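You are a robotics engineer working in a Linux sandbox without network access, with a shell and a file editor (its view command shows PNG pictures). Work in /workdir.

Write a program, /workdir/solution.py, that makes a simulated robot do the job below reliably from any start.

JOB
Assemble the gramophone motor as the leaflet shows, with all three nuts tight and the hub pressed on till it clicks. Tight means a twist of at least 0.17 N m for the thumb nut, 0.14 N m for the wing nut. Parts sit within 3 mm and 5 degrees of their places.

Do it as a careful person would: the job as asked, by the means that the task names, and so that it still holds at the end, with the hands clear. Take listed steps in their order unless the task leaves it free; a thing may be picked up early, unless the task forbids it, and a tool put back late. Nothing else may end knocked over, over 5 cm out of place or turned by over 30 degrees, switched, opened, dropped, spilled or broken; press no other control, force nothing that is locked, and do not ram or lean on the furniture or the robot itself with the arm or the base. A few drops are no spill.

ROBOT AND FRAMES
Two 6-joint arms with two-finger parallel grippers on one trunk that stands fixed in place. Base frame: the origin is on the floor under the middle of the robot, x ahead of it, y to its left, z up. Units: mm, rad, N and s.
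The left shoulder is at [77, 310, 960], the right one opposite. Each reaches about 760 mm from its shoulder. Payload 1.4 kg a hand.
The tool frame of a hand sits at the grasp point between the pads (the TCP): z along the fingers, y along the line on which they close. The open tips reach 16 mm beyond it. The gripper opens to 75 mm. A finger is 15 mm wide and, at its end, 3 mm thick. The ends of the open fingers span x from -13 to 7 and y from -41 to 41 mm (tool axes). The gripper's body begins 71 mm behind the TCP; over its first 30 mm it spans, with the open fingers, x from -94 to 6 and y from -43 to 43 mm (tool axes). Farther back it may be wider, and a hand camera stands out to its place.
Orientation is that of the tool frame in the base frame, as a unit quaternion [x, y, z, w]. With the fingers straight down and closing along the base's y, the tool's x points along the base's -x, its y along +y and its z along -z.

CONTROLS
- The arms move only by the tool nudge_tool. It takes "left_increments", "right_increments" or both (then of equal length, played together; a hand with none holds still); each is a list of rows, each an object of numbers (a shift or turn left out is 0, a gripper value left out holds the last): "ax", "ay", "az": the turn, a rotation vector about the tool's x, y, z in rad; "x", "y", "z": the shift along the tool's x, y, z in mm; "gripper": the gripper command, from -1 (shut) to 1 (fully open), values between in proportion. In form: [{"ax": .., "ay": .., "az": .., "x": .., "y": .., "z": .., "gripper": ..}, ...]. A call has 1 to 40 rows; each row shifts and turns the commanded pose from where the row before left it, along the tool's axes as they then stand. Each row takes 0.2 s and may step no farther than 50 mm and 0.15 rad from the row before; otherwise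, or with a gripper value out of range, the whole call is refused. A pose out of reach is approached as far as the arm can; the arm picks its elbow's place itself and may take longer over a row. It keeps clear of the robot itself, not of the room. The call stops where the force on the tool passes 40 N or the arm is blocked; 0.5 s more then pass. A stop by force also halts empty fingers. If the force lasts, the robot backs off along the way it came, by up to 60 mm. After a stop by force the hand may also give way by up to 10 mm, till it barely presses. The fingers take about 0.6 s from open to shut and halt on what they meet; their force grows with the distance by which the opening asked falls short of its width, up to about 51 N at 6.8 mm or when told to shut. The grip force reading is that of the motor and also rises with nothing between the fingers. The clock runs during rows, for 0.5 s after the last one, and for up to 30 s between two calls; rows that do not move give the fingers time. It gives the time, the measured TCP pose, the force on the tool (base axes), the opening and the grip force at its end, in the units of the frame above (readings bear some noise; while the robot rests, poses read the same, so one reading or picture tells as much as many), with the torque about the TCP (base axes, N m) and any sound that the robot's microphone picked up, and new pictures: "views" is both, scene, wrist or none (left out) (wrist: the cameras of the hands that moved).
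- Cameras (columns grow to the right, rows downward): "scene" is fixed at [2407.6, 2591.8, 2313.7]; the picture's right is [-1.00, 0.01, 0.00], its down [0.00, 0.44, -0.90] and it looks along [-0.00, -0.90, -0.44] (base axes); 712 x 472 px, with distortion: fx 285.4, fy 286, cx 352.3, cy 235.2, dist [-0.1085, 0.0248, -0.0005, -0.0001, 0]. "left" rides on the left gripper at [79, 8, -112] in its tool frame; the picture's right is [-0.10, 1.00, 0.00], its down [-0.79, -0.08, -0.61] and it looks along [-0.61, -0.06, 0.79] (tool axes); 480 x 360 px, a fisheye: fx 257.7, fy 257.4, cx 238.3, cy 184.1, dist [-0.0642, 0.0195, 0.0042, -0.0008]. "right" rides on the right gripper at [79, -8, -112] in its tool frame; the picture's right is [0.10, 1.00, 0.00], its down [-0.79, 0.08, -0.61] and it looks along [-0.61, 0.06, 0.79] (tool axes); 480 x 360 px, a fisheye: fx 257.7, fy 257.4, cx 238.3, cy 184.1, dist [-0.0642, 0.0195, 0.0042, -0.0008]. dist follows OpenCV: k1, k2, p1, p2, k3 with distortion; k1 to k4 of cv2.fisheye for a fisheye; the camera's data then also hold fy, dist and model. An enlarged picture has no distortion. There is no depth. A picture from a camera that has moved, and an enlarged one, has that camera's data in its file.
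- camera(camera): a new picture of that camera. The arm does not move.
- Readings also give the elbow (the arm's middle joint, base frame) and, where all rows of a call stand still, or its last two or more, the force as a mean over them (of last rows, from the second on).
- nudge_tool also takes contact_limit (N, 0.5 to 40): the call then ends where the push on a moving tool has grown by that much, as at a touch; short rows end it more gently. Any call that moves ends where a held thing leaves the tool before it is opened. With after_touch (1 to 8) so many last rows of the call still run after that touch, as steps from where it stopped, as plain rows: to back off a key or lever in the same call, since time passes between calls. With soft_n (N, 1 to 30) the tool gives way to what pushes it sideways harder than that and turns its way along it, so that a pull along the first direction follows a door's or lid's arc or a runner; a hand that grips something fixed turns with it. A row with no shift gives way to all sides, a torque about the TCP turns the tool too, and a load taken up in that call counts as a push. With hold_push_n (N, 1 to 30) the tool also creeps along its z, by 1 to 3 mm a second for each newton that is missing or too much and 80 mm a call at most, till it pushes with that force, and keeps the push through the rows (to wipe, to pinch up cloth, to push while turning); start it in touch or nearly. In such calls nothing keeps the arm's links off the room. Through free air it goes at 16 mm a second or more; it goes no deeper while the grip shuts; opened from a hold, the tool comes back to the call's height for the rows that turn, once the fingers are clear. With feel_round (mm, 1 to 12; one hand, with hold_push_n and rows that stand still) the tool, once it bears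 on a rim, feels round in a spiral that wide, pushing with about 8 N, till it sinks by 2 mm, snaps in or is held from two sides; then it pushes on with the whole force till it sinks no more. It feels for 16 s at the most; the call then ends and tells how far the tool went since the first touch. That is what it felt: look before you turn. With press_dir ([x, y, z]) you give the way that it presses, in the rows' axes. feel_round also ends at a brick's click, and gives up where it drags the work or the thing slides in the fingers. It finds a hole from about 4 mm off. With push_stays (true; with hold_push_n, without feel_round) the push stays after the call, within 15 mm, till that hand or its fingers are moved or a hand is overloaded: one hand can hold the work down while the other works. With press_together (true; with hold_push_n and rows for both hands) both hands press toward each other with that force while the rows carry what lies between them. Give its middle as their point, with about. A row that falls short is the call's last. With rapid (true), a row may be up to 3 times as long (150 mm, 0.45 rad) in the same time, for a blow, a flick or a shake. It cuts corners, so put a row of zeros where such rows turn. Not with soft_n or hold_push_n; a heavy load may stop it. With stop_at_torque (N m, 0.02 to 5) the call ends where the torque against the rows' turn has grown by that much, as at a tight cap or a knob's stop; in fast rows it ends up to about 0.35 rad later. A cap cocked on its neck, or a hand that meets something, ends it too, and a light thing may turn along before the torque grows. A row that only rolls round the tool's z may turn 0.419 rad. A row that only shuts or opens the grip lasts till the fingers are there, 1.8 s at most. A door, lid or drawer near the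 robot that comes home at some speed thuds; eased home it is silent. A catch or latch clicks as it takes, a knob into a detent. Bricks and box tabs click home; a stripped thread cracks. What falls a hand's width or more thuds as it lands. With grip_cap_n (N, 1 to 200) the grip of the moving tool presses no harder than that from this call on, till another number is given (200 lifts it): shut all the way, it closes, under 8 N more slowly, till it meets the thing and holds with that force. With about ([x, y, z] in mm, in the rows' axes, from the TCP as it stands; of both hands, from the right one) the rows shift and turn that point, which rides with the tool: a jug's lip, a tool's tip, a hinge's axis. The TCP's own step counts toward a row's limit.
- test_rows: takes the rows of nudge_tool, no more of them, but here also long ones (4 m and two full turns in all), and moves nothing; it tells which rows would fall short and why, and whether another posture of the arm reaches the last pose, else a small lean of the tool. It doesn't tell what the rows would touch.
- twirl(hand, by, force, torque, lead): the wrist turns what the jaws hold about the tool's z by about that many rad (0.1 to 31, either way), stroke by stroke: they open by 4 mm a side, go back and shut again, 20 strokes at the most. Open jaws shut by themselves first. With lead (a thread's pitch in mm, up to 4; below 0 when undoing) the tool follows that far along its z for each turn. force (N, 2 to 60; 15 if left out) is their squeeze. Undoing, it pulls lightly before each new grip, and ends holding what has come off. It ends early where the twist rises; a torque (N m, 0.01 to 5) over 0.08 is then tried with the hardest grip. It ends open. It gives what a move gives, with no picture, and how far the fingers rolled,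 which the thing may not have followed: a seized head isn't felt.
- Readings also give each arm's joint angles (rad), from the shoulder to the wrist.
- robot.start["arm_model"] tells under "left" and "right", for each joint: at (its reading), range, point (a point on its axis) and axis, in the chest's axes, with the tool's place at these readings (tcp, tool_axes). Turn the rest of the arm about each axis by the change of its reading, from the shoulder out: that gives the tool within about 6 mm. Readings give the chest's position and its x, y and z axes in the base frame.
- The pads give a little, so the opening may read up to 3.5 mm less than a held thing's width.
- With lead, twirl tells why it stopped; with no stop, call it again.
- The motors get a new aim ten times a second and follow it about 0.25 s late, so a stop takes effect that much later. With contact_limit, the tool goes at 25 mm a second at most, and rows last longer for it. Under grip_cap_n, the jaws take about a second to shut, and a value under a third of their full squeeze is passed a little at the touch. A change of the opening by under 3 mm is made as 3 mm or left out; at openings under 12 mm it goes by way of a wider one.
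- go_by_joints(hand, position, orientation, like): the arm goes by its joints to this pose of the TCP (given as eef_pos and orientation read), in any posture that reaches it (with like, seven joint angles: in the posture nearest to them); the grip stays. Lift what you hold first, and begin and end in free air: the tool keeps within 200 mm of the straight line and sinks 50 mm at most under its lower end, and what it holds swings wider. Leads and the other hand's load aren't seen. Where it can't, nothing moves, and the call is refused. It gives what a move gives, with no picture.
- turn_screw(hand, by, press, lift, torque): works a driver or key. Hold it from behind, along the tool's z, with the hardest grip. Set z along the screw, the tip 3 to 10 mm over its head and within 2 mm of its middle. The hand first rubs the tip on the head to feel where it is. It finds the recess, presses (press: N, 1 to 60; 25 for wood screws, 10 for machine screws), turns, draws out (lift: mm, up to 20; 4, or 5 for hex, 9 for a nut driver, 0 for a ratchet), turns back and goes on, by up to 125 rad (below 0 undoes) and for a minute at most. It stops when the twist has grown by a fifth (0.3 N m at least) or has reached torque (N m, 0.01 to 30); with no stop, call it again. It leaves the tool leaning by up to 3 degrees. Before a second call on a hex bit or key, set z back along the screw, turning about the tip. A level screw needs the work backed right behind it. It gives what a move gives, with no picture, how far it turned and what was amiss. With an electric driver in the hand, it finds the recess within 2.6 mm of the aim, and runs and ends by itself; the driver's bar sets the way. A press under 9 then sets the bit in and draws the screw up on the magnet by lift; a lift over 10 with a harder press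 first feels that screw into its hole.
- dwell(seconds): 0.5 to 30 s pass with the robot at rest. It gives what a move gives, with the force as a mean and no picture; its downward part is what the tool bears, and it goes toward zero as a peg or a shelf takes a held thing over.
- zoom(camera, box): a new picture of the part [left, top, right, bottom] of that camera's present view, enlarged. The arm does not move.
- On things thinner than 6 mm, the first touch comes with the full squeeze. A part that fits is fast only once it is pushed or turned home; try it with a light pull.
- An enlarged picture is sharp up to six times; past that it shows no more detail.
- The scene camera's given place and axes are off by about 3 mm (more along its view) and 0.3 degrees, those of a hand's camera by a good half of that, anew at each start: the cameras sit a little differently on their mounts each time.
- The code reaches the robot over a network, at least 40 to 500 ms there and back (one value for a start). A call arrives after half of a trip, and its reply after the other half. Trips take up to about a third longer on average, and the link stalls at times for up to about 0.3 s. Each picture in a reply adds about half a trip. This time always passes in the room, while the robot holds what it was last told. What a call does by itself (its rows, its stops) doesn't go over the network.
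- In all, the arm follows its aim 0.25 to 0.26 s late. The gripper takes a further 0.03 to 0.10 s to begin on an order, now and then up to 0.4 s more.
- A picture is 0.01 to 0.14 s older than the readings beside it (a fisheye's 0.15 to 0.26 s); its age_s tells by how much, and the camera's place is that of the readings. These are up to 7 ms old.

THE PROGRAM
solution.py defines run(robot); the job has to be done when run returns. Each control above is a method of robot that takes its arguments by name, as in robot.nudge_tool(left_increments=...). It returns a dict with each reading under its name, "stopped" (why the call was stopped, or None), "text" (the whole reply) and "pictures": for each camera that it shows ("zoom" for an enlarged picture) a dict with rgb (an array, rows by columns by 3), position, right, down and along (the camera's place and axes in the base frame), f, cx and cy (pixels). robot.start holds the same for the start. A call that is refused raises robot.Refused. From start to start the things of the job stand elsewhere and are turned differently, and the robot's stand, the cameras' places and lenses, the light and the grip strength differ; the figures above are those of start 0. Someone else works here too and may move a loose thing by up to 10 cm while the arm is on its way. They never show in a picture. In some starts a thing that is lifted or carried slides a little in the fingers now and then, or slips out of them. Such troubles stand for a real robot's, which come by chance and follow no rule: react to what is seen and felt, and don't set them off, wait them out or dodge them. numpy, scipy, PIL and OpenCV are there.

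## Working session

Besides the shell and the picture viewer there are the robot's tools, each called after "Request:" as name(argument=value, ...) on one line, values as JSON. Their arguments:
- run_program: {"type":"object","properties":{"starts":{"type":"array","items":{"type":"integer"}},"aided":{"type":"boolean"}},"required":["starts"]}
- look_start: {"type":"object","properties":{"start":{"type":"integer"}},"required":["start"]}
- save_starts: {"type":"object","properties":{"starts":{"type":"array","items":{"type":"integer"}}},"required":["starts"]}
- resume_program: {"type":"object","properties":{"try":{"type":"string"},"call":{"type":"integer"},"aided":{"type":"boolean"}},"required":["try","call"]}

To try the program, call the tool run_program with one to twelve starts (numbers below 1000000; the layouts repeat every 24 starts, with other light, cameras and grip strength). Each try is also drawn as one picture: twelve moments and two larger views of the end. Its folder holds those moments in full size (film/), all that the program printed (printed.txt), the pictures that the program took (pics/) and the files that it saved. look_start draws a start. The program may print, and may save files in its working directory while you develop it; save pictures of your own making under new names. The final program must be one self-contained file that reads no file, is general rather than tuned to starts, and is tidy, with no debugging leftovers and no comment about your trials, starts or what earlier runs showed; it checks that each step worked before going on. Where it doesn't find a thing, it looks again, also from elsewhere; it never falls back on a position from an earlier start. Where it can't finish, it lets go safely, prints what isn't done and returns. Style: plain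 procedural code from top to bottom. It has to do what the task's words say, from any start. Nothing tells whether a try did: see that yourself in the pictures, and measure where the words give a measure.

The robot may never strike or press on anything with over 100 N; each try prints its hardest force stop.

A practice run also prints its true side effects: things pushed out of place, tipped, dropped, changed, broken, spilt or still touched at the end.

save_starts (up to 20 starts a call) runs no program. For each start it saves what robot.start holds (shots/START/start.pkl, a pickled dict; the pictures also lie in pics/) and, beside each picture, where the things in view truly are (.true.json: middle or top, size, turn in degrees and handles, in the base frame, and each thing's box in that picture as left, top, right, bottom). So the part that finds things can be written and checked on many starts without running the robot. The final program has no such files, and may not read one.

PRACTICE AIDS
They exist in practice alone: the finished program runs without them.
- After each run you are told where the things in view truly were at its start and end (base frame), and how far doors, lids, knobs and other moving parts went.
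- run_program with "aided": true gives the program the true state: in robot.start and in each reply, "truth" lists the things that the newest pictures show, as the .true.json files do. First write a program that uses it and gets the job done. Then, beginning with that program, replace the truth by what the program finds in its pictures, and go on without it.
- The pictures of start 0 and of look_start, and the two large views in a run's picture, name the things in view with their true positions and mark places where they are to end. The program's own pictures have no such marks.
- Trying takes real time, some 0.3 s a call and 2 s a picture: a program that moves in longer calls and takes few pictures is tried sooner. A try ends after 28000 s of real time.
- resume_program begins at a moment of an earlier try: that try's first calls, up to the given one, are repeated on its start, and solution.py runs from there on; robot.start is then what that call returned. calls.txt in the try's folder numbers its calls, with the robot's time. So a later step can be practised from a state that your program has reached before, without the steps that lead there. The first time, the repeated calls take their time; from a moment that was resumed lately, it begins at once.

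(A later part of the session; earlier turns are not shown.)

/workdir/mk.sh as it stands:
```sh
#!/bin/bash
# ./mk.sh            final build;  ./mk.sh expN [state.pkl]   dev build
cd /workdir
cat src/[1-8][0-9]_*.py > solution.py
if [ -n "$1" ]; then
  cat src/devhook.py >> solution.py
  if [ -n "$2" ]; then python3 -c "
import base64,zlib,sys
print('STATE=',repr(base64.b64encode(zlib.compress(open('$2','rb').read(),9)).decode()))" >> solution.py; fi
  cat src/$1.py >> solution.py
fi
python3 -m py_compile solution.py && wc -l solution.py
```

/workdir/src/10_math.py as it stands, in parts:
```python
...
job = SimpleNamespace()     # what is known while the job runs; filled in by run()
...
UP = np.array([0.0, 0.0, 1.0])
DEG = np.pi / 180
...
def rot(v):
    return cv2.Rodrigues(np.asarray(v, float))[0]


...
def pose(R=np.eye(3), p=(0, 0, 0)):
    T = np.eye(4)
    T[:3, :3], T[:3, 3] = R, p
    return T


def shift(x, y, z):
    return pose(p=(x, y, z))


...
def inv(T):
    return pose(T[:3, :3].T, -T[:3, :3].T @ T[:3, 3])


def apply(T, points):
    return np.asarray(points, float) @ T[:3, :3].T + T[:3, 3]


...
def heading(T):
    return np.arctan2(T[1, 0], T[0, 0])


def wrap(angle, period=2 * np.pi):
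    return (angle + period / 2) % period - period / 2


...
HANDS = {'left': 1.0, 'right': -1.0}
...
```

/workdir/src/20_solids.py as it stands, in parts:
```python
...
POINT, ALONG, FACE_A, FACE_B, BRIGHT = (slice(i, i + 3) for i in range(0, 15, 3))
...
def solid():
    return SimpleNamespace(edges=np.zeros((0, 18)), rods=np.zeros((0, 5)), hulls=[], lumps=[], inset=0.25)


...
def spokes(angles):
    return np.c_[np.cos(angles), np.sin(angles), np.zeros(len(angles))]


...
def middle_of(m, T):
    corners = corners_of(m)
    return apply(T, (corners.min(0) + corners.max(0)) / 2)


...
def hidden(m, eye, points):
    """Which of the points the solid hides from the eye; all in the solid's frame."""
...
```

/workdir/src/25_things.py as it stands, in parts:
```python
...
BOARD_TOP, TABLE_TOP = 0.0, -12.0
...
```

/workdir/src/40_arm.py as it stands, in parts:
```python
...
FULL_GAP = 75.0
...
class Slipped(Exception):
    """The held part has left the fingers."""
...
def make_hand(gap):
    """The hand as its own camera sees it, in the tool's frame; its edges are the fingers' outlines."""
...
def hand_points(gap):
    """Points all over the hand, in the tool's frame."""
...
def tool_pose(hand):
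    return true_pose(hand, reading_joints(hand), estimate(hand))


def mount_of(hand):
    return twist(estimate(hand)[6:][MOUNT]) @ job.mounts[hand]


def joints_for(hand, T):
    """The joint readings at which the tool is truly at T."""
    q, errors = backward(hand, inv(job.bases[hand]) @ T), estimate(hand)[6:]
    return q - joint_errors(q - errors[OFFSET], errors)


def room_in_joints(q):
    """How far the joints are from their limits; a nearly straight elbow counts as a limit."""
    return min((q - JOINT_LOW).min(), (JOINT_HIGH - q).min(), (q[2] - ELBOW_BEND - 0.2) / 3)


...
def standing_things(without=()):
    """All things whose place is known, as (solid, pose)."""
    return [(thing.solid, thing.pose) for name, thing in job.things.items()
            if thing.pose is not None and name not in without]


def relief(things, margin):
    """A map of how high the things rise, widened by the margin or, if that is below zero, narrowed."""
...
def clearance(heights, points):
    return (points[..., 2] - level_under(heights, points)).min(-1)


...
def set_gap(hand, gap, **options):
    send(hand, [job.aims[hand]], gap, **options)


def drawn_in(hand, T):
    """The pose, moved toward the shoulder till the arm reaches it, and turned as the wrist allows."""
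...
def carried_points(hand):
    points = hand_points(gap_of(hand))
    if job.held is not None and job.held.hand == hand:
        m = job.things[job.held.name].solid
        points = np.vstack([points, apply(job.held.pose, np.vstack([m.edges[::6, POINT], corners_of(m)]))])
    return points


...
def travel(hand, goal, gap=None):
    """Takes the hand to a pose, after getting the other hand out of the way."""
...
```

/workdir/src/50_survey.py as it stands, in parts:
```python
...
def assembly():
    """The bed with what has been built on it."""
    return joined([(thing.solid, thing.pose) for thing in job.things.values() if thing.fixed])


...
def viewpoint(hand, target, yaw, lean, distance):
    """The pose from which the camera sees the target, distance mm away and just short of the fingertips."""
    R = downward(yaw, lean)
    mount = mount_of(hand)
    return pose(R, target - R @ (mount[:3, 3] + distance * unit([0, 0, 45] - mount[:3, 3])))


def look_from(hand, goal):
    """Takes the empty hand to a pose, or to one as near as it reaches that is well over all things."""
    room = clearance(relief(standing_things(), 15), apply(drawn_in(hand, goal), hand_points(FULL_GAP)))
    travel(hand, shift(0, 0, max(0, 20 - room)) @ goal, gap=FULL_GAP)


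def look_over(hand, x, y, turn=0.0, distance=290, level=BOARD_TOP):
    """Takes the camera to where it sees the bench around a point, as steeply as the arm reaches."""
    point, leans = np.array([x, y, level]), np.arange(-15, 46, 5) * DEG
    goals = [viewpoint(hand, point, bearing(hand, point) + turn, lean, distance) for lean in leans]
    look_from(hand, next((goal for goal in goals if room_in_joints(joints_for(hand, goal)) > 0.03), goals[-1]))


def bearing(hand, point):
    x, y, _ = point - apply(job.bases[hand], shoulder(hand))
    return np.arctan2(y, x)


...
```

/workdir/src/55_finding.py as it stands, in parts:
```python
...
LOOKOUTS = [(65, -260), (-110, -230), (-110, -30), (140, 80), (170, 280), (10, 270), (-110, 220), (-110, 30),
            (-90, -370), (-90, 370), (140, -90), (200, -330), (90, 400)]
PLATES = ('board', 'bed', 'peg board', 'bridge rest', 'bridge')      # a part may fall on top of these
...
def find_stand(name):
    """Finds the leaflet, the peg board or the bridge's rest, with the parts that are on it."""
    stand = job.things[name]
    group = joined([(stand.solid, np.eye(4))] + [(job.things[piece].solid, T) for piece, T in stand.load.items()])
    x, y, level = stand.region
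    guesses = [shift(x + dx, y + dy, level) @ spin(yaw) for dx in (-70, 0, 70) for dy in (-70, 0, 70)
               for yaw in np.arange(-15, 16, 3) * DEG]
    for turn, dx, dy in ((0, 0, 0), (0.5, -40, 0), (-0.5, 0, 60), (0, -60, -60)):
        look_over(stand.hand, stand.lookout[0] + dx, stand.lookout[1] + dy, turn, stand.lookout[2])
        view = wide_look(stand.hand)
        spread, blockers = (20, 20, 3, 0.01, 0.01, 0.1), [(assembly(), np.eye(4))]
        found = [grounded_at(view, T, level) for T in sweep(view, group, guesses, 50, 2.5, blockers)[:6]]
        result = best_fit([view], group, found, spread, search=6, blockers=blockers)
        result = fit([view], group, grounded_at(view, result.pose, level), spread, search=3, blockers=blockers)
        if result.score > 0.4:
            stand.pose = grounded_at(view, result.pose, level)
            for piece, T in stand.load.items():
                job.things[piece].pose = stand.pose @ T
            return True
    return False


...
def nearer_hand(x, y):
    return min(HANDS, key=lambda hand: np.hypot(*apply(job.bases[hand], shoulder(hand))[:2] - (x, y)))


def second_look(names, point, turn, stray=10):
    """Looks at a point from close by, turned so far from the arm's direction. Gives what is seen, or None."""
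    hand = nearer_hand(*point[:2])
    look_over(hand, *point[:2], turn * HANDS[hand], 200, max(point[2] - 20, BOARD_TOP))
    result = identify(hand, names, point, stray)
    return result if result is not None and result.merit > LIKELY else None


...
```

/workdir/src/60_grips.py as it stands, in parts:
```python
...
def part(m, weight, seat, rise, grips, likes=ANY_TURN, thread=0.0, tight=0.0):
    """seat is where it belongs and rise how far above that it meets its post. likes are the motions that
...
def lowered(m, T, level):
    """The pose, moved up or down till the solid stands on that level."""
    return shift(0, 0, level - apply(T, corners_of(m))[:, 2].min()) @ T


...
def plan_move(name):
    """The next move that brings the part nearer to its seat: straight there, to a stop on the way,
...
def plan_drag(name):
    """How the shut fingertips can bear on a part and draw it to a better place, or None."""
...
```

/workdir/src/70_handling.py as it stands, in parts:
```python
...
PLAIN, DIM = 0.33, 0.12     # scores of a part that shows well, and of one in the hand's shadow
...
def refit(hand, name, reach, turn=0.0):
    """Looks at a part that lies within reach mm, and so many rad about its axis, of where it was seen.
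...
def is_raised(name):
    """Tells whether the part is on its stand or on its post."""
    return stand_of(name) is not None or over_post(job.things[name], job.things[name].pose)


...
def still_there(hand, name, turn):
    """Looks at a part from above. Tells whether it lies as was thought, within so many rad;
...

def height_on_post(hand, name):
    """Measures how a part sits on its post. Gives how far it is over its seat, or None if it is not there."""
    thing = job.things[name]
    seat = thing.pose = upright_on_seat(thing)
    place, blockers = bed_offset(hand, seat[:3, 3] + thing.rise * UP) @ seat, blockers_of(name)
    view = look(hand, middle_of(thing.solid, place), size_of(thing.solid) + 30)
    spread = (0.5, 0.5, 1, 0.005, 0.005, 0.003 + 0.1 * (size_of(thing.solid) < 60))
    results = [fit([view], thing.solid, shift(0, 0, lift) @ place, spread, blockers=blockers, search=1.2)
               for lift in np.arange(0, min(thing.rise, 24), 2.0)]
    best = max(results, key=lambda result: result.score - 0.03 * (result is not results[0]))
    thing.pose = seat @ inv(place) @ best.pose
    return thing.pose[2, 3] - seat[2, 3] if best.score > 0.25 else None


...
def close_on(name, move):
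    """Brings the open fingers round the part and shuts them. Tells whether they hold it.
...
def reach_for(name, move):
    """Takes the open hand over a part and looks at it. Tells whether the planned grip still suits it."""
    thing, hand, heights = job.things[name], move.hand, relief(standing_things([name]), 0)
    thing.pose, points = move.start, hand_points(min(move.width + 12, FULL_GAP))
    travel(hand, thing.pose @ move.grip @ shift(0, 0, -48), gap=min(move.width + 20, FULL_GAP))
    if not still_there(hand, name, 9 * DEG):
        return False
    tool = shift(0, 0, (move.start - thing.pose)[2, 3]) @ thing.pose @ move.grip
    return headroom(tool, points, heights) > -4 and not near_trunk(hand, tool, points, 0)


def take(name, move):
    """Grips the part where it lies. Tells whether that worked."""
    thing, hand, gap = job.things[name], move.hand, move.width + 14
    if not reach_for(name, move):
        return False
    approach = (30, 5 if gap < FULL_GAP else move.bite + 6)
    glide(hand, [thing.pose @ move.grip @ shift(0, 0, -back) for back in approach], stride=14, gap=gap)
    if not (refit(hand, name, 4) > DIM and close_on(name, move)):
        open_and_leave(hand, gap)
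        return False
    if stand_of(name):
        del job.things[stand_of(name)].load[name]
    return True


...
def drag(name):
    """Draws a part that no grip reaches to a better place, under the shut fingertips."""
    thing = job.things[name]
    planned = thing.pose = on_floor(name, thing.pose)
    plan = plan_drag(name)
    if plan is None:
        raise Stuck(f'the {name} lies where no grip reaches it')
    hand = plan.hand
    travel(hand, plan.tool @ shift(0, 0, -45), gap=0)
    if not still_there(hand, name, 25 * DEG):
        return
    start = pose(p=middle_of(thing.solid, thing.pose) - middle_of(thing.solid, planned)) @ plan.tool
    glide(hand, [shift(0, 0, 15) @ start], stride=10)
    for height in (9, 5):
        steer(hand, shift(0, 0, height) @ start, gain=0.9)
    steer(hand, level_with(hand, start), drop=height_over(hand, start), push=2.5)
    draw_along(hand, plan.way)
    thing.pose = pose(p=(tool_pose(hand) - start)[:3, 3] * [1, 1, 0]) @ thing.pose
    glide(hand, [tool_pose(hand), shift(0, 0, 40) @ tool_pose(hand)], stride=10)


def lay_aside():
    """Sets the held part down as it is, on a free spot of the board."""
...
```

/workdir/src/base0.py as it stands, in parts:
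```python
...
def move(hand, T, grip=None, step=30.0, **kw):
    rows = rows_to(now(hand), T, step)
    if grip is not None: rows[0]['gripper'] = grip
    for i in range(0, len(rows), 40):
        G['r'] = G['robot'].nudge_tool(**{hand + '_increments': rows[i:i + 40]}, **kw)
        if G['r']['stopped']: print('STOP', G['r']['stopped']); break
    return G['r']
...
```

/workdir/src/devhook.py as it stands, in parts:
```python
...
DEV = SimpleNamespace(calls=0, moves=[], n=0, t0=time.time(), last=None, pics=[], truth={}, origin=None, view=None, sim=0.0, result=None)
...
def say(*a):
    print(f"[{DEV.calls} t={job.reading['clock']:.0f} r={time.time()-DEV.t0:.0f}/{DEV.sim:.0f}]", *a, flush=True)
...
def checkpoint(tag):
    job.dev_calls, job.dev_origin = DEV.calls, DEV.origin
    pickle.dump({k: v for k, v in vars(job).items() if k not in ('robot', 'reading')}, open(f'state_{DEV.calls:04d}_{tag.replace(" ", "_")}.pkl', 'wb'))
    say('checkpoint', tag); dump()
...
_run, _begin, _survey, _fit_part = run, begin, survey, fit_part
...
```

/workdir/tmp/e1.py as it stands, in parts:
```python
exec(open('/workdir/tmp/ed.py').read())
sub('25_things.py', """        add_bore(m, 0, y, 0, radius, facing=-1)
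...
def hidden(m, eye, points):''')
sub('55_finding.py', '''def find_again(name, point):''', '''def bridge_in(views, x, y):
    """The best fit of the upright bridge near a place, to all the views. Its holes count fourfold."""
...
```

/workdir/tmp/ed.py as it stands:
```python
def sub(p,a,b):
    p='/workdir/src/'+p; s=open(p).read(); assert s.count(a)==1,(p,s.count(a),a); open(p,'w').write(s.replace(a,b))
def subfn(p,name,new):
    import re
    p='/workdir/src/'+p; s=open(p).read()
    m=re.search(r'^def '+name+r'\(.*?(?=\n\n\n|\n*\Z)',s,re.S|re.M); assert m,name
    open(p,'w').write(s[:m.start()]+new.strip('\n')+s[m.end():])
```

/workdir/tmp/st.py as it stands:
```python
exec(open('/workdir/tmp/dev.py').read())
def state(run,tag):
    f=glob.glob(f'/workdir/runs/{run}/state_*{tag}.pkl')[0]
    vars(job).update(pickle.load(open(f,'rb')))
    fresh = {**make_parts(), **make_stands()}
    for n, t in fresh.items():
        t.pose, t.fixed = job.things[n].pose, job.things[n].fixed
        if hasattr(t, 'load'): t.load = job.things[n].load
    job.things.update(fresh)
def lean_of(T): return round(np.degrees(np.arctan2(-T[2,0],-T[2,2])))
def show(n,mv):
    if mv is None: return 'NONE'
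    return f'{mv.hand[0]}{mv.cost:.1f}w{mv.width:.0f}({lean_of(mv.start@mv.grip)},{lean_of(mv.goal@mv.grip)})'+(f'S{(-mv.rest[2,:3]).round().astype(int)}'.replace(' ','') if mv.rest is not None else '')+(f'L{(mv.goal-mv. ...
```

```bash
cd /workdir; cat tmp/dev.py | head -20; cat src/exp24.py; cat > tmp/t50.py <<'E'
exec(open('/workdir/tmp/st.py').read())
state('050_start169','pawl')
def share(name,T,hand,tool):
    th=job.things[name]; eye=apply(tool,mount_of(hand)[:3,3]); pts=apply(T,th.solid.edges[::10,POINT]); seen=np.ones(len(pts),bool)
    for m,P in standing_things([name,'board']): seen&=~hidden(m,apply(inv(P),eye),apply(inv(P),pts+[0,0,1]))
    return seen.mean()
n='ratchet'; th=job.things[n]
for label,x,tilt in (('lean',67,27),('lean',62,55),('flat',78,0),('flat',95,0),('plate',45,0),('front',-67,-27),('front',-62,-55)):
  row=[]
  for y in (-90,-20,48,100):
    T=pose(rot([0,tilt*DEG,0])); T=pose(p=np.array([x,y,13])-middle_of(th.solid,T))@T; th.pose=T=lowered(th.solid,T,16 if label=='plate' else 0)
    t=time.time(); mv=plan_move(n); s=show(n,mv)
    if mv: s+=f' v{share(n,T,mv.hand,mv.start@mv.grip@shift(0,0,-48)):.1f}/{share(n,T,mv.hand,mv.start@mv.grip@shift(0,0,-5)):.1f}'
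    else:
        p=plan_drag(n); s+=' drag '+(f'{p.hand[0]} {p.way[:2]} v{share(n,T,p.hand,p.tool@shift(0,0,-45)):.1f}' if p else 'NONE')
    row.append(s)
  print(label,x,tilt,' | '.join(row),f'{time.time()-t:.0f}s',flush=True)
E
OMP_NUM_THREADS=1 python3 tmp/t50.py
```

```text
import sys,pickle,time,json,glob
for _f in sorted(glob.glob('/workdir/src/[1-8][0-9]_*.py')): exec(compile(open(_f).read(),_f,'exec'))
np.set_printoptions(precision=2,suppress=True,linewidth=200)
def cam_pose(p):
    u,_,vt=np.linalg.svd(np.array([p['right'],p['down'],p['along']],float).T); return pose(u@vt,p['position'])
def rpose(r,h): return pose(Rotation.from_quat(r[h+'_orientation']).as_matrix(),r[h+'_eef_pos'])
def pview(p,cam=None): return make_view(p['rgb'],p['f'],(p['cx'],p['cy']),cam_pose(p) if cam is None else cam)
def sheet(ims,cols,out,w=None):
    w=w or ims[0].shape[1]
    ims=[cv2.resize(np.ascontiguousarray(i),(w,w*i.shape[0]//i.shape[1]),interpolation=cv2.INTER_AREA) for i in ims]
    H=max(i.shape[0] for i in ims); ims=[np.vstack([i,np.zeros((H-i.shape[0],w,3),np.uint8)]) for i in ims]
    while len(ims)%cols: ims.append(np.zeros_like(ims[0]))
    cv2.imwrite(out,np.vstack([np.hstack(ims[i:i+cols]) for i in range(0,len(ims),cols)]))
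def draw(view,items,k=2,text='',gamma=0.75,blockers=()):
    im=cv2.resize((255*(view.rgb[:,:,::-1]/255.)**gamma).astype(np.uint8),None,fx=k,fy=k,interpolation=cv2.INTER_CUBIC)
    for i,(m,T) in enumerate(items):
        e=outline(view,m,T,[o for j,o in enumerate(items) if j!=i]+list(blockers),spacing=4)
        if not len(e): continue
        uv=in_picture(view,e,T)[0]; w=matches(view,e,T,1.3)[2]
        for p,ww in zip(uv,w): cv2.circle(im,tuple(np.round(((p+0.5)*k-0.5)*8).astype(int)),8,(0,255,0) if ww>0.3 else (255,0,255),-1,cv2.LINE_AA,3)
LAST='pawl'
CAP=[200]
_sg=set_gap
def set_gap(hand,gap,**k):
    if gap==0 and 'grip_cap_n' not in k:
        z=tool_pose(hand)[2,3]; T=tool_pose(hand); g=gap_of(hand)
        tips=apply(T,np.array([[x,s*g/2,16] for s in (1,-1) for x in (-6.5,6)]))
        _sg(hand,0,grip_cap_n=CAP[0]); say('    CLOSED gap',gap_of(hand),'rise %.1f'%(tool_pose(hand)[2,3]-z),'tipz',tips[:,2].round(1),'force',job.reading[hand+'_gripper_force'])
    else: _sg(hand,gap,**k)
def fit_part(name):
    if name!='pawl': return
    th=job.things[name]; hand='right'; first=True
    for cap,s,lean in [(5,.16,-10),(5,.16,-15),(5,.16,-30),(5,.16,0),(5,.16,35),(12,.16,-15),(12,.16,0),(12,.16,-30),(5,.1,-15),(5,.1,-30),(3,.16,-15),(7,.16,15),(7,.16,-15),(20,.16,0)]:
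        CAP[0]=cap
        if th.pose[0,3]<-140: lean=-5
        for tries in range(3):
            side=settled(th,-th.pose[2,:3])
            T=on_floor(name,turned(th.pose,turn_onto(th.pose[:3,:3]@side,-UP),middle_of(th.solid,th.pose)))
            best=None
            for g in flat_grip([(7.3,0.4,5)],(1,s if side[1]<-0.5 else -0.1,0),25.8,4):
                for k in range(72):
                    G=grip_pose(g,k,4); tool=T@G
                    l=np.degrees(np.arctan2(-tool[2,0],-tool[2,2])); c=abs(l-lean)+strain(hand,tool,40,0)+1e3*near_trunk(hand,tool,hand_points(46.0))
                    if best is None or c<best[0]: best=c,g,G,l
            c,g,G,l=best; lift=0.5-(apply(T@G,hand_points(38.0))[:,2].min()-apply(T,corners_of(th.solid))[:,2].min())
            mv=SimpleNamespace(hand=hand,start=T,grip=inv(T)@shift(-5*(T[0,3]<-140),0,lift)@T@G,centre=g.centre,width=g.width,bite=4)
            th.pose=T
            travel(hand,T@mv.grip@shift(0,0,-48),gap=46)
            if still_there(hand,name,12*DEG): break
        th.pose=turned(th.pose,turn_onto(th.pose[:3,:3]@side,-UP),middle_of(th.solid,th.pose))
        glide(hand,[th.pose@mv.grip@shift(0,0,-b) for b in (30,5)],stride=14,gap=40)
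        ok=refit(hand,name,4) and close_on(name,mv); res='nogrip'
        if ok:
            try:
                glide(hand,[tool_pose(hand),shift(0,0,40)@tool_pose(hand)],stride=9)
                R=rot((90*DEG*np.sign(heading(T))+0.0-heading(T))*UP)@T[:3,:3]
                D=lowered(th.solid,pose(R,(-75,-300,0)),0)
                set_down(D); res='held %.1f'%gap_of(hand); let_go(D)
            except Slipped:
                res='slipped'; job.held=None; th.pose=T; open_and_leave(hand,40)
        else:
            glide(hand,[tool_pose(hand),shift(0,0,40)@tool_pose(hand)],stride=9)
        say('RESULT cap',cap,'s',s,'lean %.0f'%l,'side',side.round(1),'tip side y',np.sign((inv(mv.grip)[:3,0])[1]),res)
    raise Stuck('dev stop')
lean 67 27 r2.9w38(11,35) v1.0/1.0 | r4.5w38(18,45) v0.0/0.0 | l4.5w38(19,45) v0.0/0.0 | l3.2w38(16,40) v1.0/1.0 0s
lean 62 55 r8.2w38(10,40)S[00-1] v0.2/0.0 | r8.8w38(14,40)S[00-1] v0.4/0.0 | l8.2w38(14,65) v0.1/0.0 | l7.3w38(14,65) v1.0/1.0 1s
flat 78 0 r1.8w38(20,20) v0.0/0.0 | r2.1w38(20,20) v0.0/0.0 | l2.5w38(25,25) v0.0/0.0 | l2.0w38(20,20) v0.0/0.0 0s
flat 95 0 r1.9w38(20,20) v1.0/1.0 | r3.2w38(20,20) v0.3/0.0 | l3.7w38(30,30) v1.0/1.0 | l2.1w38(25,25) v1.0/1.0 0s
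plate 45 0 r4.2w38(0,0) v0.5/0.0 | r6.4w38(10,10)S[00-1] v0.0/0.0 | NONE drag NONE | l3.1w38(15,15) v0.0/0.1 0s
front -67 -27 l2.1w38(0,20) v1.0/1.0 | l2.1w38(-4,20) v1.0/1.0 | l2.0w38(0,20) v1.0/1.0 | r2.1w38(0,20) v1.0/1.0 0s
front -62 -55 l2.8w38(40,-15) v1.0/1.0 | l2.6w38(40,-15) v1.0/1.0 | l2.5w38(40,-15) v1.0/1.0 | l2.5w38(40,-15) v1.0/1.0 0s
```

```bash
cd /workdir; cat tmp/ed.py; python3 - <<'E'
exec(open('/workdir/tmp/ed.py').read())
subfn('50_survey.py','look_from','''def well_over(hand, goal):
    """The pose, or one as near as the empty hand reaches that is well over all things."""
    room = clearance(relief(standing_things(), 15), apply(drawn_in(hand, goal), hand_points(FULL_GAP)))
    return shift(0, 0, max(0, 20 - room)) @ goal


def look_from(hand, goal):
    travel(hand, well_over(hand, goal), gap=FULL_GAP)


def share_hidden(hand, tool, point):
    """The share of the room close around a point that the motor hides from the hand's camera, but not from above."""
    around, motor = point + 15 * spokes(np.arange(12) * np.pi / 6), assembly()
    eye = apply(tool, mount_of(hand)[:3, 3])
    return (hidden(motor, eye, around) & ~hidden(motor, point + 900 * UP, around)).mean()


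def steepest_viewpoint(hand, point, turn, distance):
    goals = [viewpoint(hand, point, bearing(hand, point) + turn, lean, distance) for lean in np.arange(-15, 46, 5) * DEG]
    return next((goal for goal in goals if room_in_joints(joints_for(hand, goal)) > 0.03), goals[-1])
''')
subfn('50_survey.py','look_over','''def look_over(hand, x, y, turn=0.0, distance=290, level=BOARD_TOP + 6):
    """Takes the camera to where it sees the bench around a point, as steeply as the arm reaches. It is
    turned so far from the arm's direction, or as much otherwise as it takes to see past the motor."""
    options, target = [], np.array([x, y, max(level - 20, BOARD_TOP)])
    for angle in sorted([turn, *np.linspace(-1.8, 1.8, 13)], key=lambda angle: abs(angle - turn)):
        goal = steepest_viewpoint(hand, target, angle, distance)
        options.append((share_hidden(hand, drawn_in(hand, well_over(hand, goal)), np.array([x, y, level])), goal))
        if options[-1][0] < 0.2:
            break
    look_from(hand, min(options, key=lambda option: option[0])[1])
''')
sub('55_finding.py',"turn * HANDS[hand], 200, max(point[2] - 20, BOARD_TOP))","turn * HANDS[hand], 200, point[2])")
E
grep -n "look_over\|still_there" src/[1-8]*.py src/devhook.py; grep -n "def hidden" -A22 src/20_solids.py
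```

```text
def sub(p,a,b):
    p='/workdir/src/'+p; s=open(p).read(); assert s.count(a)==1,(p,s.count(a),a); open(p,'w').write(s.replace(a,b))
def subfn(p,name,new):
    import re
    p='/workdir/src/'+p; s=open(p).read()
    m=re.search(r'^def '+name+r'\(.*?(?=\n\n\n|\n*\Z)',s,re.S|re.M); assert m,name
    open(p,'w').write(s[:m.start()]+new.strip('\n')+s[m.end():])
src/50_survey.py:91:def look_over(hand, x, y, turn=0.0, distance=290, level=BOARD_TOP + 6):
src/55_finding.py:20:        look_over(stand.hand, stand.lookout[0] + dx, stand.lookout[1] + dy, turn, stand.lookout[2])
src/55_finding.py:206:    look_over(hand, *point[:2], turn * HANDS[hand], 200, point[2])
src/55_finding.py:222:            look_over(hand, x, y, turn, distance)
src/55_finding.py:298:            look_over(hand, x, y, turn, 330)
src/70_handling.py:84:def still_there(hand, name, turn):
src/70_handling.py:169:    if not still_there(hand, name, 9 * DEG):
src/70_handling.py:355:    if not still_there(hand, name, 25 * DEG):
178:def hidden(m, eye, points):
179-    """Which of the points the solid hides from the eye; all in the solid's frame."""
180-    rays, inset = eye - points, m.inset
181-    x, y, radius, z0, z1 = m.rods.T
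182-    px, py = points[:, :1] - x, points[:, 1:2] - y
183-    a = (rays[:, :2] ** 2).sum(1)[:, None] + 1e-9
184-    b = px * rays[:, :1] + py * rays[:, 1:2]
185-    square = b * b - a * (px * px + py * py - (radius - inset) ** 2)
186-    root = np.sqrt(np.maximum(square, 0))
187-    low = (z0 + inset / 2 - points[:, 2:]) / (rays[:, 2:] + 1e-9)
188-    high = (z1 - inset / 2 - points[:, 2:]) / (rays[:, 2:] + 1e-9)
189-    enter = np.maximum(np.maximum((-b - root) / a, np.minimum(low, high)), 0)
190-    leave = np.minimum(np.minimum((-b + root) / a, np.maximum(low, high)), 1)
191-    covered = ((square > 0) & (enter < leave)).any(1)
192-    for planes in m.hulls:
193-        rate = rays @ planes[:, :3].T + 1e-9
194-        t = -(points @ planes[:, :3].T + planes[:, 3] + inset) / rate
195-        enter = np.maximum(np.where(rate < 0, t, 0).max(1), 0)
196-        covered |= enter < np.minimum(np.where(rate > 0, t, 1).min(1), 1)
197-    return covered
```

```bash
cd /workdir; python3 - <<'E'
exec(open('/workdir/tmp/ed.py').read())
sub('55_finding.py',"(200, -330), (90, 400)]","(200, -330), (90, 400), (65, 50), (65, -50)]")
sub('70_handling.py','''def height_on_post(hand, name):''','''def is_behind_motor(hand, tool, name):
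    """Tells whether the motor hides a loose part from a hand at that pose."""
    thing = job.things[name]
    return not is_raised(name) and share_hidden(hand, tool, middle_of(thing.solid, thing.pose)) > 0.3


def come_over(hand, name, above, gap, turn):
    """Takes the hand to a pose above a part. Tells whether that lies as was thought, within so many rad.
    A part that the motor hides from there is looked at from the side first."""
    if not is_behind_motor(hand, above, name):
        travel(hand, above, gap)
        return still_there(hand, name, turn)
    x, y, level = middle_of(job.things[name].solid, job.things[name].pose)
    look_over(hand, x, y, 0, 200, level)
    if not still_there(hand, name, turn):
        return False
    travel(hand, above, gap)
    return True


def height_on_post(hand, name):''')
sub('70_handling.py','''    travel(hand, thing.pose @ move.grip @ shift(0, 0, -48), gap=min(move.width + 20, FULL_GAP))
    if not still_there(hand, name, 9 * DEG):
''','''    if not come_over(hand, name, thing.pose @ move.grip @ shift(0, 0, -48), min(move.width + 20, FULL_GAP), 9 * DEG):
''')
sub('70_handling.py','''    if not (refit(hand, name, 4) > DIM and close_on(name, move)):
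''','''    in_place = is_behind_motor(hand, tool_pose(hand), name) or refit(hand, name, 4) > DIM
    if not (in_place and close_on(name, move)):
''')
sub('70_handling.py','''    travel(hand, plan.tool @ shift(0, 0, -45), gap=0)
    if not still_there(hand, name, 25 * DEG):
''','''    if not come_over(hand, name, plan.tool @ shift(0, 0, -45), 0, 25 * DEG):
''')
E
cat > tmp/t51.py <<'E'
exec(open('/workdir/tmp/st.py').read())
state('050_start169','pawl')
got=[]
def travel(hand,goal,gap=None): got.append(drawn_in(hand,goal))
for x,z in ((45,20),(62,5),(80,5),(100,5)):
  row=[]
  for y in (-90,-50,-10,10,48,100):
    p=np.array([x,y,z]); h=nearer_hand(x,y); s=''
    for turn in (0,0.6):
        t=time.time(); look_over(h,x,y,turn*HANDS[h],200,z); T=got[-1]
        q=apply(inv(T@mount_of(h)),p); hid=hidden(make_hand(75),mount_of(h)[:3,3],apply(inv(T),p[None]))[0]
        s+=f'{h[0]}{(wrap(heading(T)+np.pi-bearing(h,p))):.1f}/{share_hidden(h,T,p):.1f}/d{np.linalg.norm(q):.0f}{"H" if hid else ""} '
    row.append(s)
  print(x,'| '.join(row),f'{time.time()-t:.1f}s')
E
OMP_NUM_THREADS=1 python3 tmp/t51.py; cat src/exp22.py src/exp26.py
```

```text
45 r0.6/0.1/d249 r-1.5/0.0/d250 | r0.6/0.0/d250 r-1.5/0.0/d247 | r0.6/0.0/d248 r0.6/0.0/d248 | r0.6/0.2/d243 r0.6/0.2/d243 | l-0.6/0.0/d248 l-0.6/0.0/d248 | l-0.3/0.2/d255 l-0.3/0.2/d255  0.1s
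62 r0.0/0.2/d244 r-0.6/0.2/d244 | r0.0/0.2/d251 r-0.6/0.2/d248 | r-0.0/0.2/d258 r-0.0/0.2/d258 | r-0.0/0.2/d263 r-0.0/0.2/d263 | l0.0/0.2/d254 l0.0/0.2/d254 | l0.0/0.2/d245 l1.2/0.2/d262  0.1s
80 r0.0/0.0/d220 r-0.6/0.0/d196 | r0.0/0.0/d227 r-0.9/0.0/d240 | r0.0/0.0/d243 r-0.0/0.0/d243 | r0.0/0.0/d246 r0.0/0.0/d246 | l0.0/0.0/d253 l0.0/0.0/d253 | l0.0/0.0/d241 l0.9/0.1/d240  0.1s
100 r-0.0/0.0/d196 r-0.6/0.0/d196 | r0.0/0.0/d197 r-0.6/0.0/d196 | r0.0/0.0/d202 r-0.3/0.0/d196 | r-0.0/0.0/d216 r-0.0/0.0/d216 | l0.0/0.0/d217 l0.0/0.0/d217 | l0.0/0.0/d198 l0.9/0.0/d209  0.1s
def run(robot):
    _begin(Spy(robot))
    for hand in ('left',):
        A = job.read_poses[hand]
        for x, y in ((311, 0), (311, 100), (311, -70), (290, 0)):
            b = np.arctan2(y - 300, x - 60)
            for yaw in (b, -0.4, 0, 0.4):
                out = []
                for lean in (15, 25, 35, 45):
                    T = pose(downward(yaw, lean * DEG), (x, y, 745)) @ shift(0, 0, -TIP)
                    q = backward(hand, T)
                    if room_in_joints(q) < 0: out.append(f'{lean}:limit'); continue
                    M = shift(60, 0, 150) @ T
                    r = job.robot.test_rows(**{hand + '_increments': [row_between(A, M), row_between(M, T)]})
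                    P = apply(T, hand_points(30.0))
                    out.append(f'{lean}: minx {P[:,0].min():.0f} z {P[P[:,0].argmin(),2]:.0f} ' + r['text'][:160].replace('\n', ' '))
                print(x, y, round(yaw, 2), *out, sep='\n    ')
    job.robot.camera(camera='scene')
def _after_bridge(r, views, x, y):
    th=job.things['bridge']; pins = with_edges(th.solid, th.solid.edges[th.solid.edges[:, 2] > 9])
    n=[overlay(v,[(th.solid,r.pose)],'bridge') for v in views]
    say(f'ov{n} BRIDGE at {x:.0f},{y:.0f} score {r.score:.2f} pins {score_in(views,pins,r.pose):.2f} nopins {score_in(views,pins,r.pose@shift(-20,50,0)):.2f}',pose_text('bridge',r.pose))
wrapfn('bridge_in',_after_bridge)
_fp=fit_part
def fit_part(name):
    if name!='bridge': return
    rng=np.random.default_rng(int(abs(job.reading['left_eef_pos'][0])*1000))
    th=job.things[name]
    for k in range(4):
        for attempt in range(5):
            move=plan_move(name)
            if move is None:
                look_again(name,0); move=plan_move(name)
            if move is None: raise Stuck('no move')
            if not take(name,move): th.failures.append(move.start@move.grip); continue
            h=move.hand; th.failures.clear()
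            glide(h,[tool_pose(h),shift(0,0,45)@tool_pose(h)],stride=9)
            if move.rest is None: break
            set_down(move.goal); let_go(move.rest)
        y=(265,rng.uniform(225,250),rng.uniform(170,210),rng.uniform(0,120))[k]; z=(60,110,125,125)[k]
        goal=shift(rng.uniform(0,30),y,z)@spin(rng.normal()*0.12)@pose(rot([rng.normal()*0.04,rng.normal()*0.08,0]))
        travel(h,goal@inv(job.held.pose)); refit_held()
        say('DROP',goal[:3,3])
        held,job.held=job.held,None; set_gap(h,50); job.held=held
        after_slip(name,move)
    plan_move(name)
    raise Stuck('dev stop')
```

```bash
cd /workdir; cat > src/exp27.py <<'E'
SEED=1; DROPS=3; ZONE=(25,95,-130,130)
rng=np.random.default_rng(SEED)
class Enough(Exception): pass
C=SimpleNamespace(n=0,since=None)
def put_on_post(name, seat):
    h=job.held.hand
    if C.since is not None: say('RESULT ok',name,DEV.calls-C.since,'calls'); C.since=None
    if C.n>=DROPS: raise Enough()
    C.n+=1
    x,y=rng.uniform(*ZONE[:2]),rng.uniform(*ZONE[2:])
    goal=pose(rot((bearing(h,np.array([x,y,0]))-bearing(h,seat[:3,3]))*UP)@seat[:3,:3],(x,y,rng.uniform(30,90)))@inv(job.held.pose)
    room=clearance(relief(standing_things(),15),apply(goal,carried_points(h)))
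    travel(h,shift(0,0,max(0,18-room))@goal)
    say('DROP',name,(tool_pose(h)@job.held.pose)[:3,3]); C.since=DEV.calls
    set_gap(h,job.held.width+9)
    raise Slipped('dropped')
def _first_truth(name, point):
    checkpoint('lost_'+name)
def fit_part(name):
    if job.things[name].fixed: return
    C.n=0; C.since=None
    try:
        _fit_part(name)
    except Enough:
        lay_aside()
    except Stuck as e:
        say('RESULT FAIL',name,e)
        if job.held is not None: lay_aside()
    except Exception:
        traceback.print_exc(file=sys.stdout); raise
E
ls runs/050_start169/state_*; ./mk.sh exp27 runs/050_start169/state_*_bridge.pkl
```

```text
runs/050_start169/state_0019_cal_left.pkl
runs/050_start169/state_0042_cal_right.pkl
runs/050_start169/state_0078_survey.pkl
runs/050_start169/state_0115_barrel.pkl
runs/050_start169/state_0136_spindle.pkl
runs/050_start169/state_0161_second_wheel.pkl
runs/050_start169/state_0185_governor.pkl
runs/050_start169/state_0207_brake.pkl
runs/050_start169/state_0235_left_pillar.pkl
runs/050_start169/state_0258_right_pillar.pkl
runs/050_start169/state_0281_bridge.pkl
runs/050_start169/state_0345_left_thumb_nut.pkl
runs/050_start169/state_0406_right_thumb_nut.pkl
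runs/050_start169/state_0454_pawl.pkl
runs/050_start169/state_0476_ratchet.pkl
runs/050_start169/state_0578_wing_nut.pkl
runs/050_start169/state_0605_hub.pkl
2814 solution.py
```

Request:
resume_program(try="050_start169", call=281, aided=true)

```text
start 169: the program ran to its end; ended at 2134 s after 738 calls; force stops 0; side effects: none; picture: runs/052_start169/film.png
truly, at the start (base frame, mm): spring barrel middle [664.0, 239.0, 756.0], turned 113.0 degrees; second wheel middle [570.0, -220.0, 788.0], turned -90.0 degrees; turntable spindle middle [570.0, -370.0, 805.0], turned -90.0 degrees; governor middle [570.0, -300.0, 789.0], turned -90.0 degrees; speed brake middle [497.0, -360.0, 790.0], turned -90.0 degrees; pillar middle [490.0, -235.0, 791.0], turned -90.0 degrees; pillar middle [490.0, -295.0, 791.0], turned -90.0 degrees; motor bridge middle [475.0, 233.0, 771.0], turned -90.0 degrees; pawl middle [361.0, 141.0, 757.0], turned 121.0 degrees; ratchet wheel middle [558.0, 176.0, 756.0], turned 27.0 degrees; thumb nut middle [344.0, -198.0, 759.0], turned -60.0 degrees; thumb nut middle [367.0, 208.0, 759.0], turned -106.0 degrees; wing nut middle [314.0, -77.0, 750.0], turned -179.0 degrees; turntable hub middle [615.0, 6.0, 768.0], turned -164.0 degrees; motor bed middle [465.0, -35.0, 804.0], turned -90.0 degrees; bridge rest middle [475.0, 233.0, 757.0], turned -90.0 degrees
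truly, at the end (base frame, mm): spring barrel middle [465.0, 15.0, 786.0], turned 58.0 degrees; second wheel middle [465.0, -30.0, 798.0], turned -31.0 degrees; turntable spindle middle [465.0, -66.0, 813.0], turned -59.0 degrees; governor middle [465.0, -94.0, 799.0], turned -15.0 degrees; speed brake middle [436.0, -94.0, 798.0], turned -90.0 degrees; pillar middle [465.0, 65.0, 799.0], turned -19.0 degrees; pillar middle [465.0, -135.0, 799.0], turned -176.0 degrees; motor bridge middle [464.0, -36.0, 839.0], turned -90.0 degrees; pawl middle [484.0, -89.0, 773.0], turned -114.0 degrees; ratchet wheel middle [477.0, -12.0, 844.0], turned -19.0 degrees; thumb nut middle [391.0, -329.0, 763.0], turned 179.0 degrees; thumb nut middle [385.0, -262.0, 759.0], turned 63.0 degrees; wing nut middle [388.0, 260.0, 760.0], turned -129.0 degrees; turntable hub middle [649.0, 1.0, 755.0], turned -50.0 degrees; bridge rest middle [475.0, 233.0, 757.0], turned -90.0 degrees; peg board middle [529.0, -295.0, 767.0], turned -90.0 degrees
274 identify left ['hub'] [68. 94.  0.] -> False (hub merit -0.49 score 0.26 [ 37.2 106.2  36.4] head -157 tilt 124 TRUE [184.  36.   3.] d [147. -70. -33.] yaw -50.0 tilt 153)
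[1007 t=2096 r=2870/1617]   ov275 identify left ['hub'] [ 58. 112.   0.] -> False (hub merit -0.93 score 0.17 [ 15.1 130.3  26.8] head 117 tilt 44 TRUE [184.  36.   3.] d [169. -94. -24.] yaw -50.0 tilt 153)
[1008 t=2096 r=2872/1618]   ov276 identify left ['hub'] [-48. 116.   0.] -> False (hub merit -0.12 score 0.25 [-11.2 134.7  22.2] head 150 tilt 78 TRUE [184.  36.   3.] d [195. -99. -19.] yaw -50.0 tilt 153)
[1009 t=2096 r=2874/1620]   ov277 identify left ['hub'] [ -44. -136.    0.] -> False (hub merit -1.60 score 0.23 [ -40.7 -140.   -53.5] head 109 tilt 111 TRUE [184.  36.   3.] d [225. 176.  56.] yaw -50.0 tilt 153)
[1010 t=2096 r=2876/1621]   ov278 identify left ['hub'] [  0. 204.   0.] -> False 
[1012 t=2113 r=2882/1627]   travel right miss [ 3.8  3.7 -4.6 -0.3  0.1 -0.2] gap 74.9 
[1013 t=2113 r=2884/1628]   ov279 identify right ['hub'] [186.56  36.13   2.08] -> True (hub merit 0.17 score 0.25 [184.8  39.    5.2] head -153 tilt 152 TRUE [184.  36.   3.] d [-1. -3. -2.] yaw -50.0 tilt 153)
[1014 t=2116 r=2886/1630]   travel right miss [-1.  -1.7  3.2  0.1  0.1  0.1] gap 74.9 
[1015 t=2116 r=2887/1631] ov280 spots [(182, 26), (192, 4), (-46, -118), (-48, 130), (64, -114), (2, -158)]
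[1016 t=2116 r=2889/1632]   ov281 identify right ['hub'] [182.  26.   0.] -> True (hub merit 0.42 score 0.47 [186.9  35.5   3.3] head -126 tilt 153 TRUE [184.  36.   3.] d [-3.  1. -0.] yaw -50.0 tilt 153)
[1016 t=2116 r=2889/1632] AFTER SLIP hub False
[1016 t=2116 r=2893/1632] PLAN hub NONE [186.9  35.5   3.3] head -126 tilt 153 TRUE [184.  36.   3.] d [-3.  1. -0.] yaw -50.0 tilt 153
[1017 t=2125 r=2899/1638]   travel right miss [-0.5  2.2 -2.7 -0.  -0.1  0.1] gap 74.9 
[1018 t=2125 r=2900/1638]   ov282 identify right ['hub'] [186.85  35.48   3.33] -> True (hub merit 0.57 score 0.64 [183.3  39.2   6. ] head -126 tilt 154 TRUE [184.  36.   3.] d [ 1. -3. -3.] yaw -50.0 tilt 153)
[1018 t=2125 r=2904/1638] PLAN hub NONE [183.3  39.2   6. ] head -126 tilt 154 TRUE [184.  36.   3.] d [ 1. -3. -3.] yaw -50.0 tilt 153
[1018 t=2125 r=2904/1638] RAKE hub [183.3  39.2   6. ] head -126 tilt 154 TRUE [184.  36.   3.] d [ 1. -3. -3.] yaw -50.0 tilt 153
[1018 t=2125 r=2904/1638]   drag plan None
[1018 t=2125 r=2904/1638] RESULT FAIL hub the hub lies where no grip reaches it
Done: hub
The motor is assembled.
```

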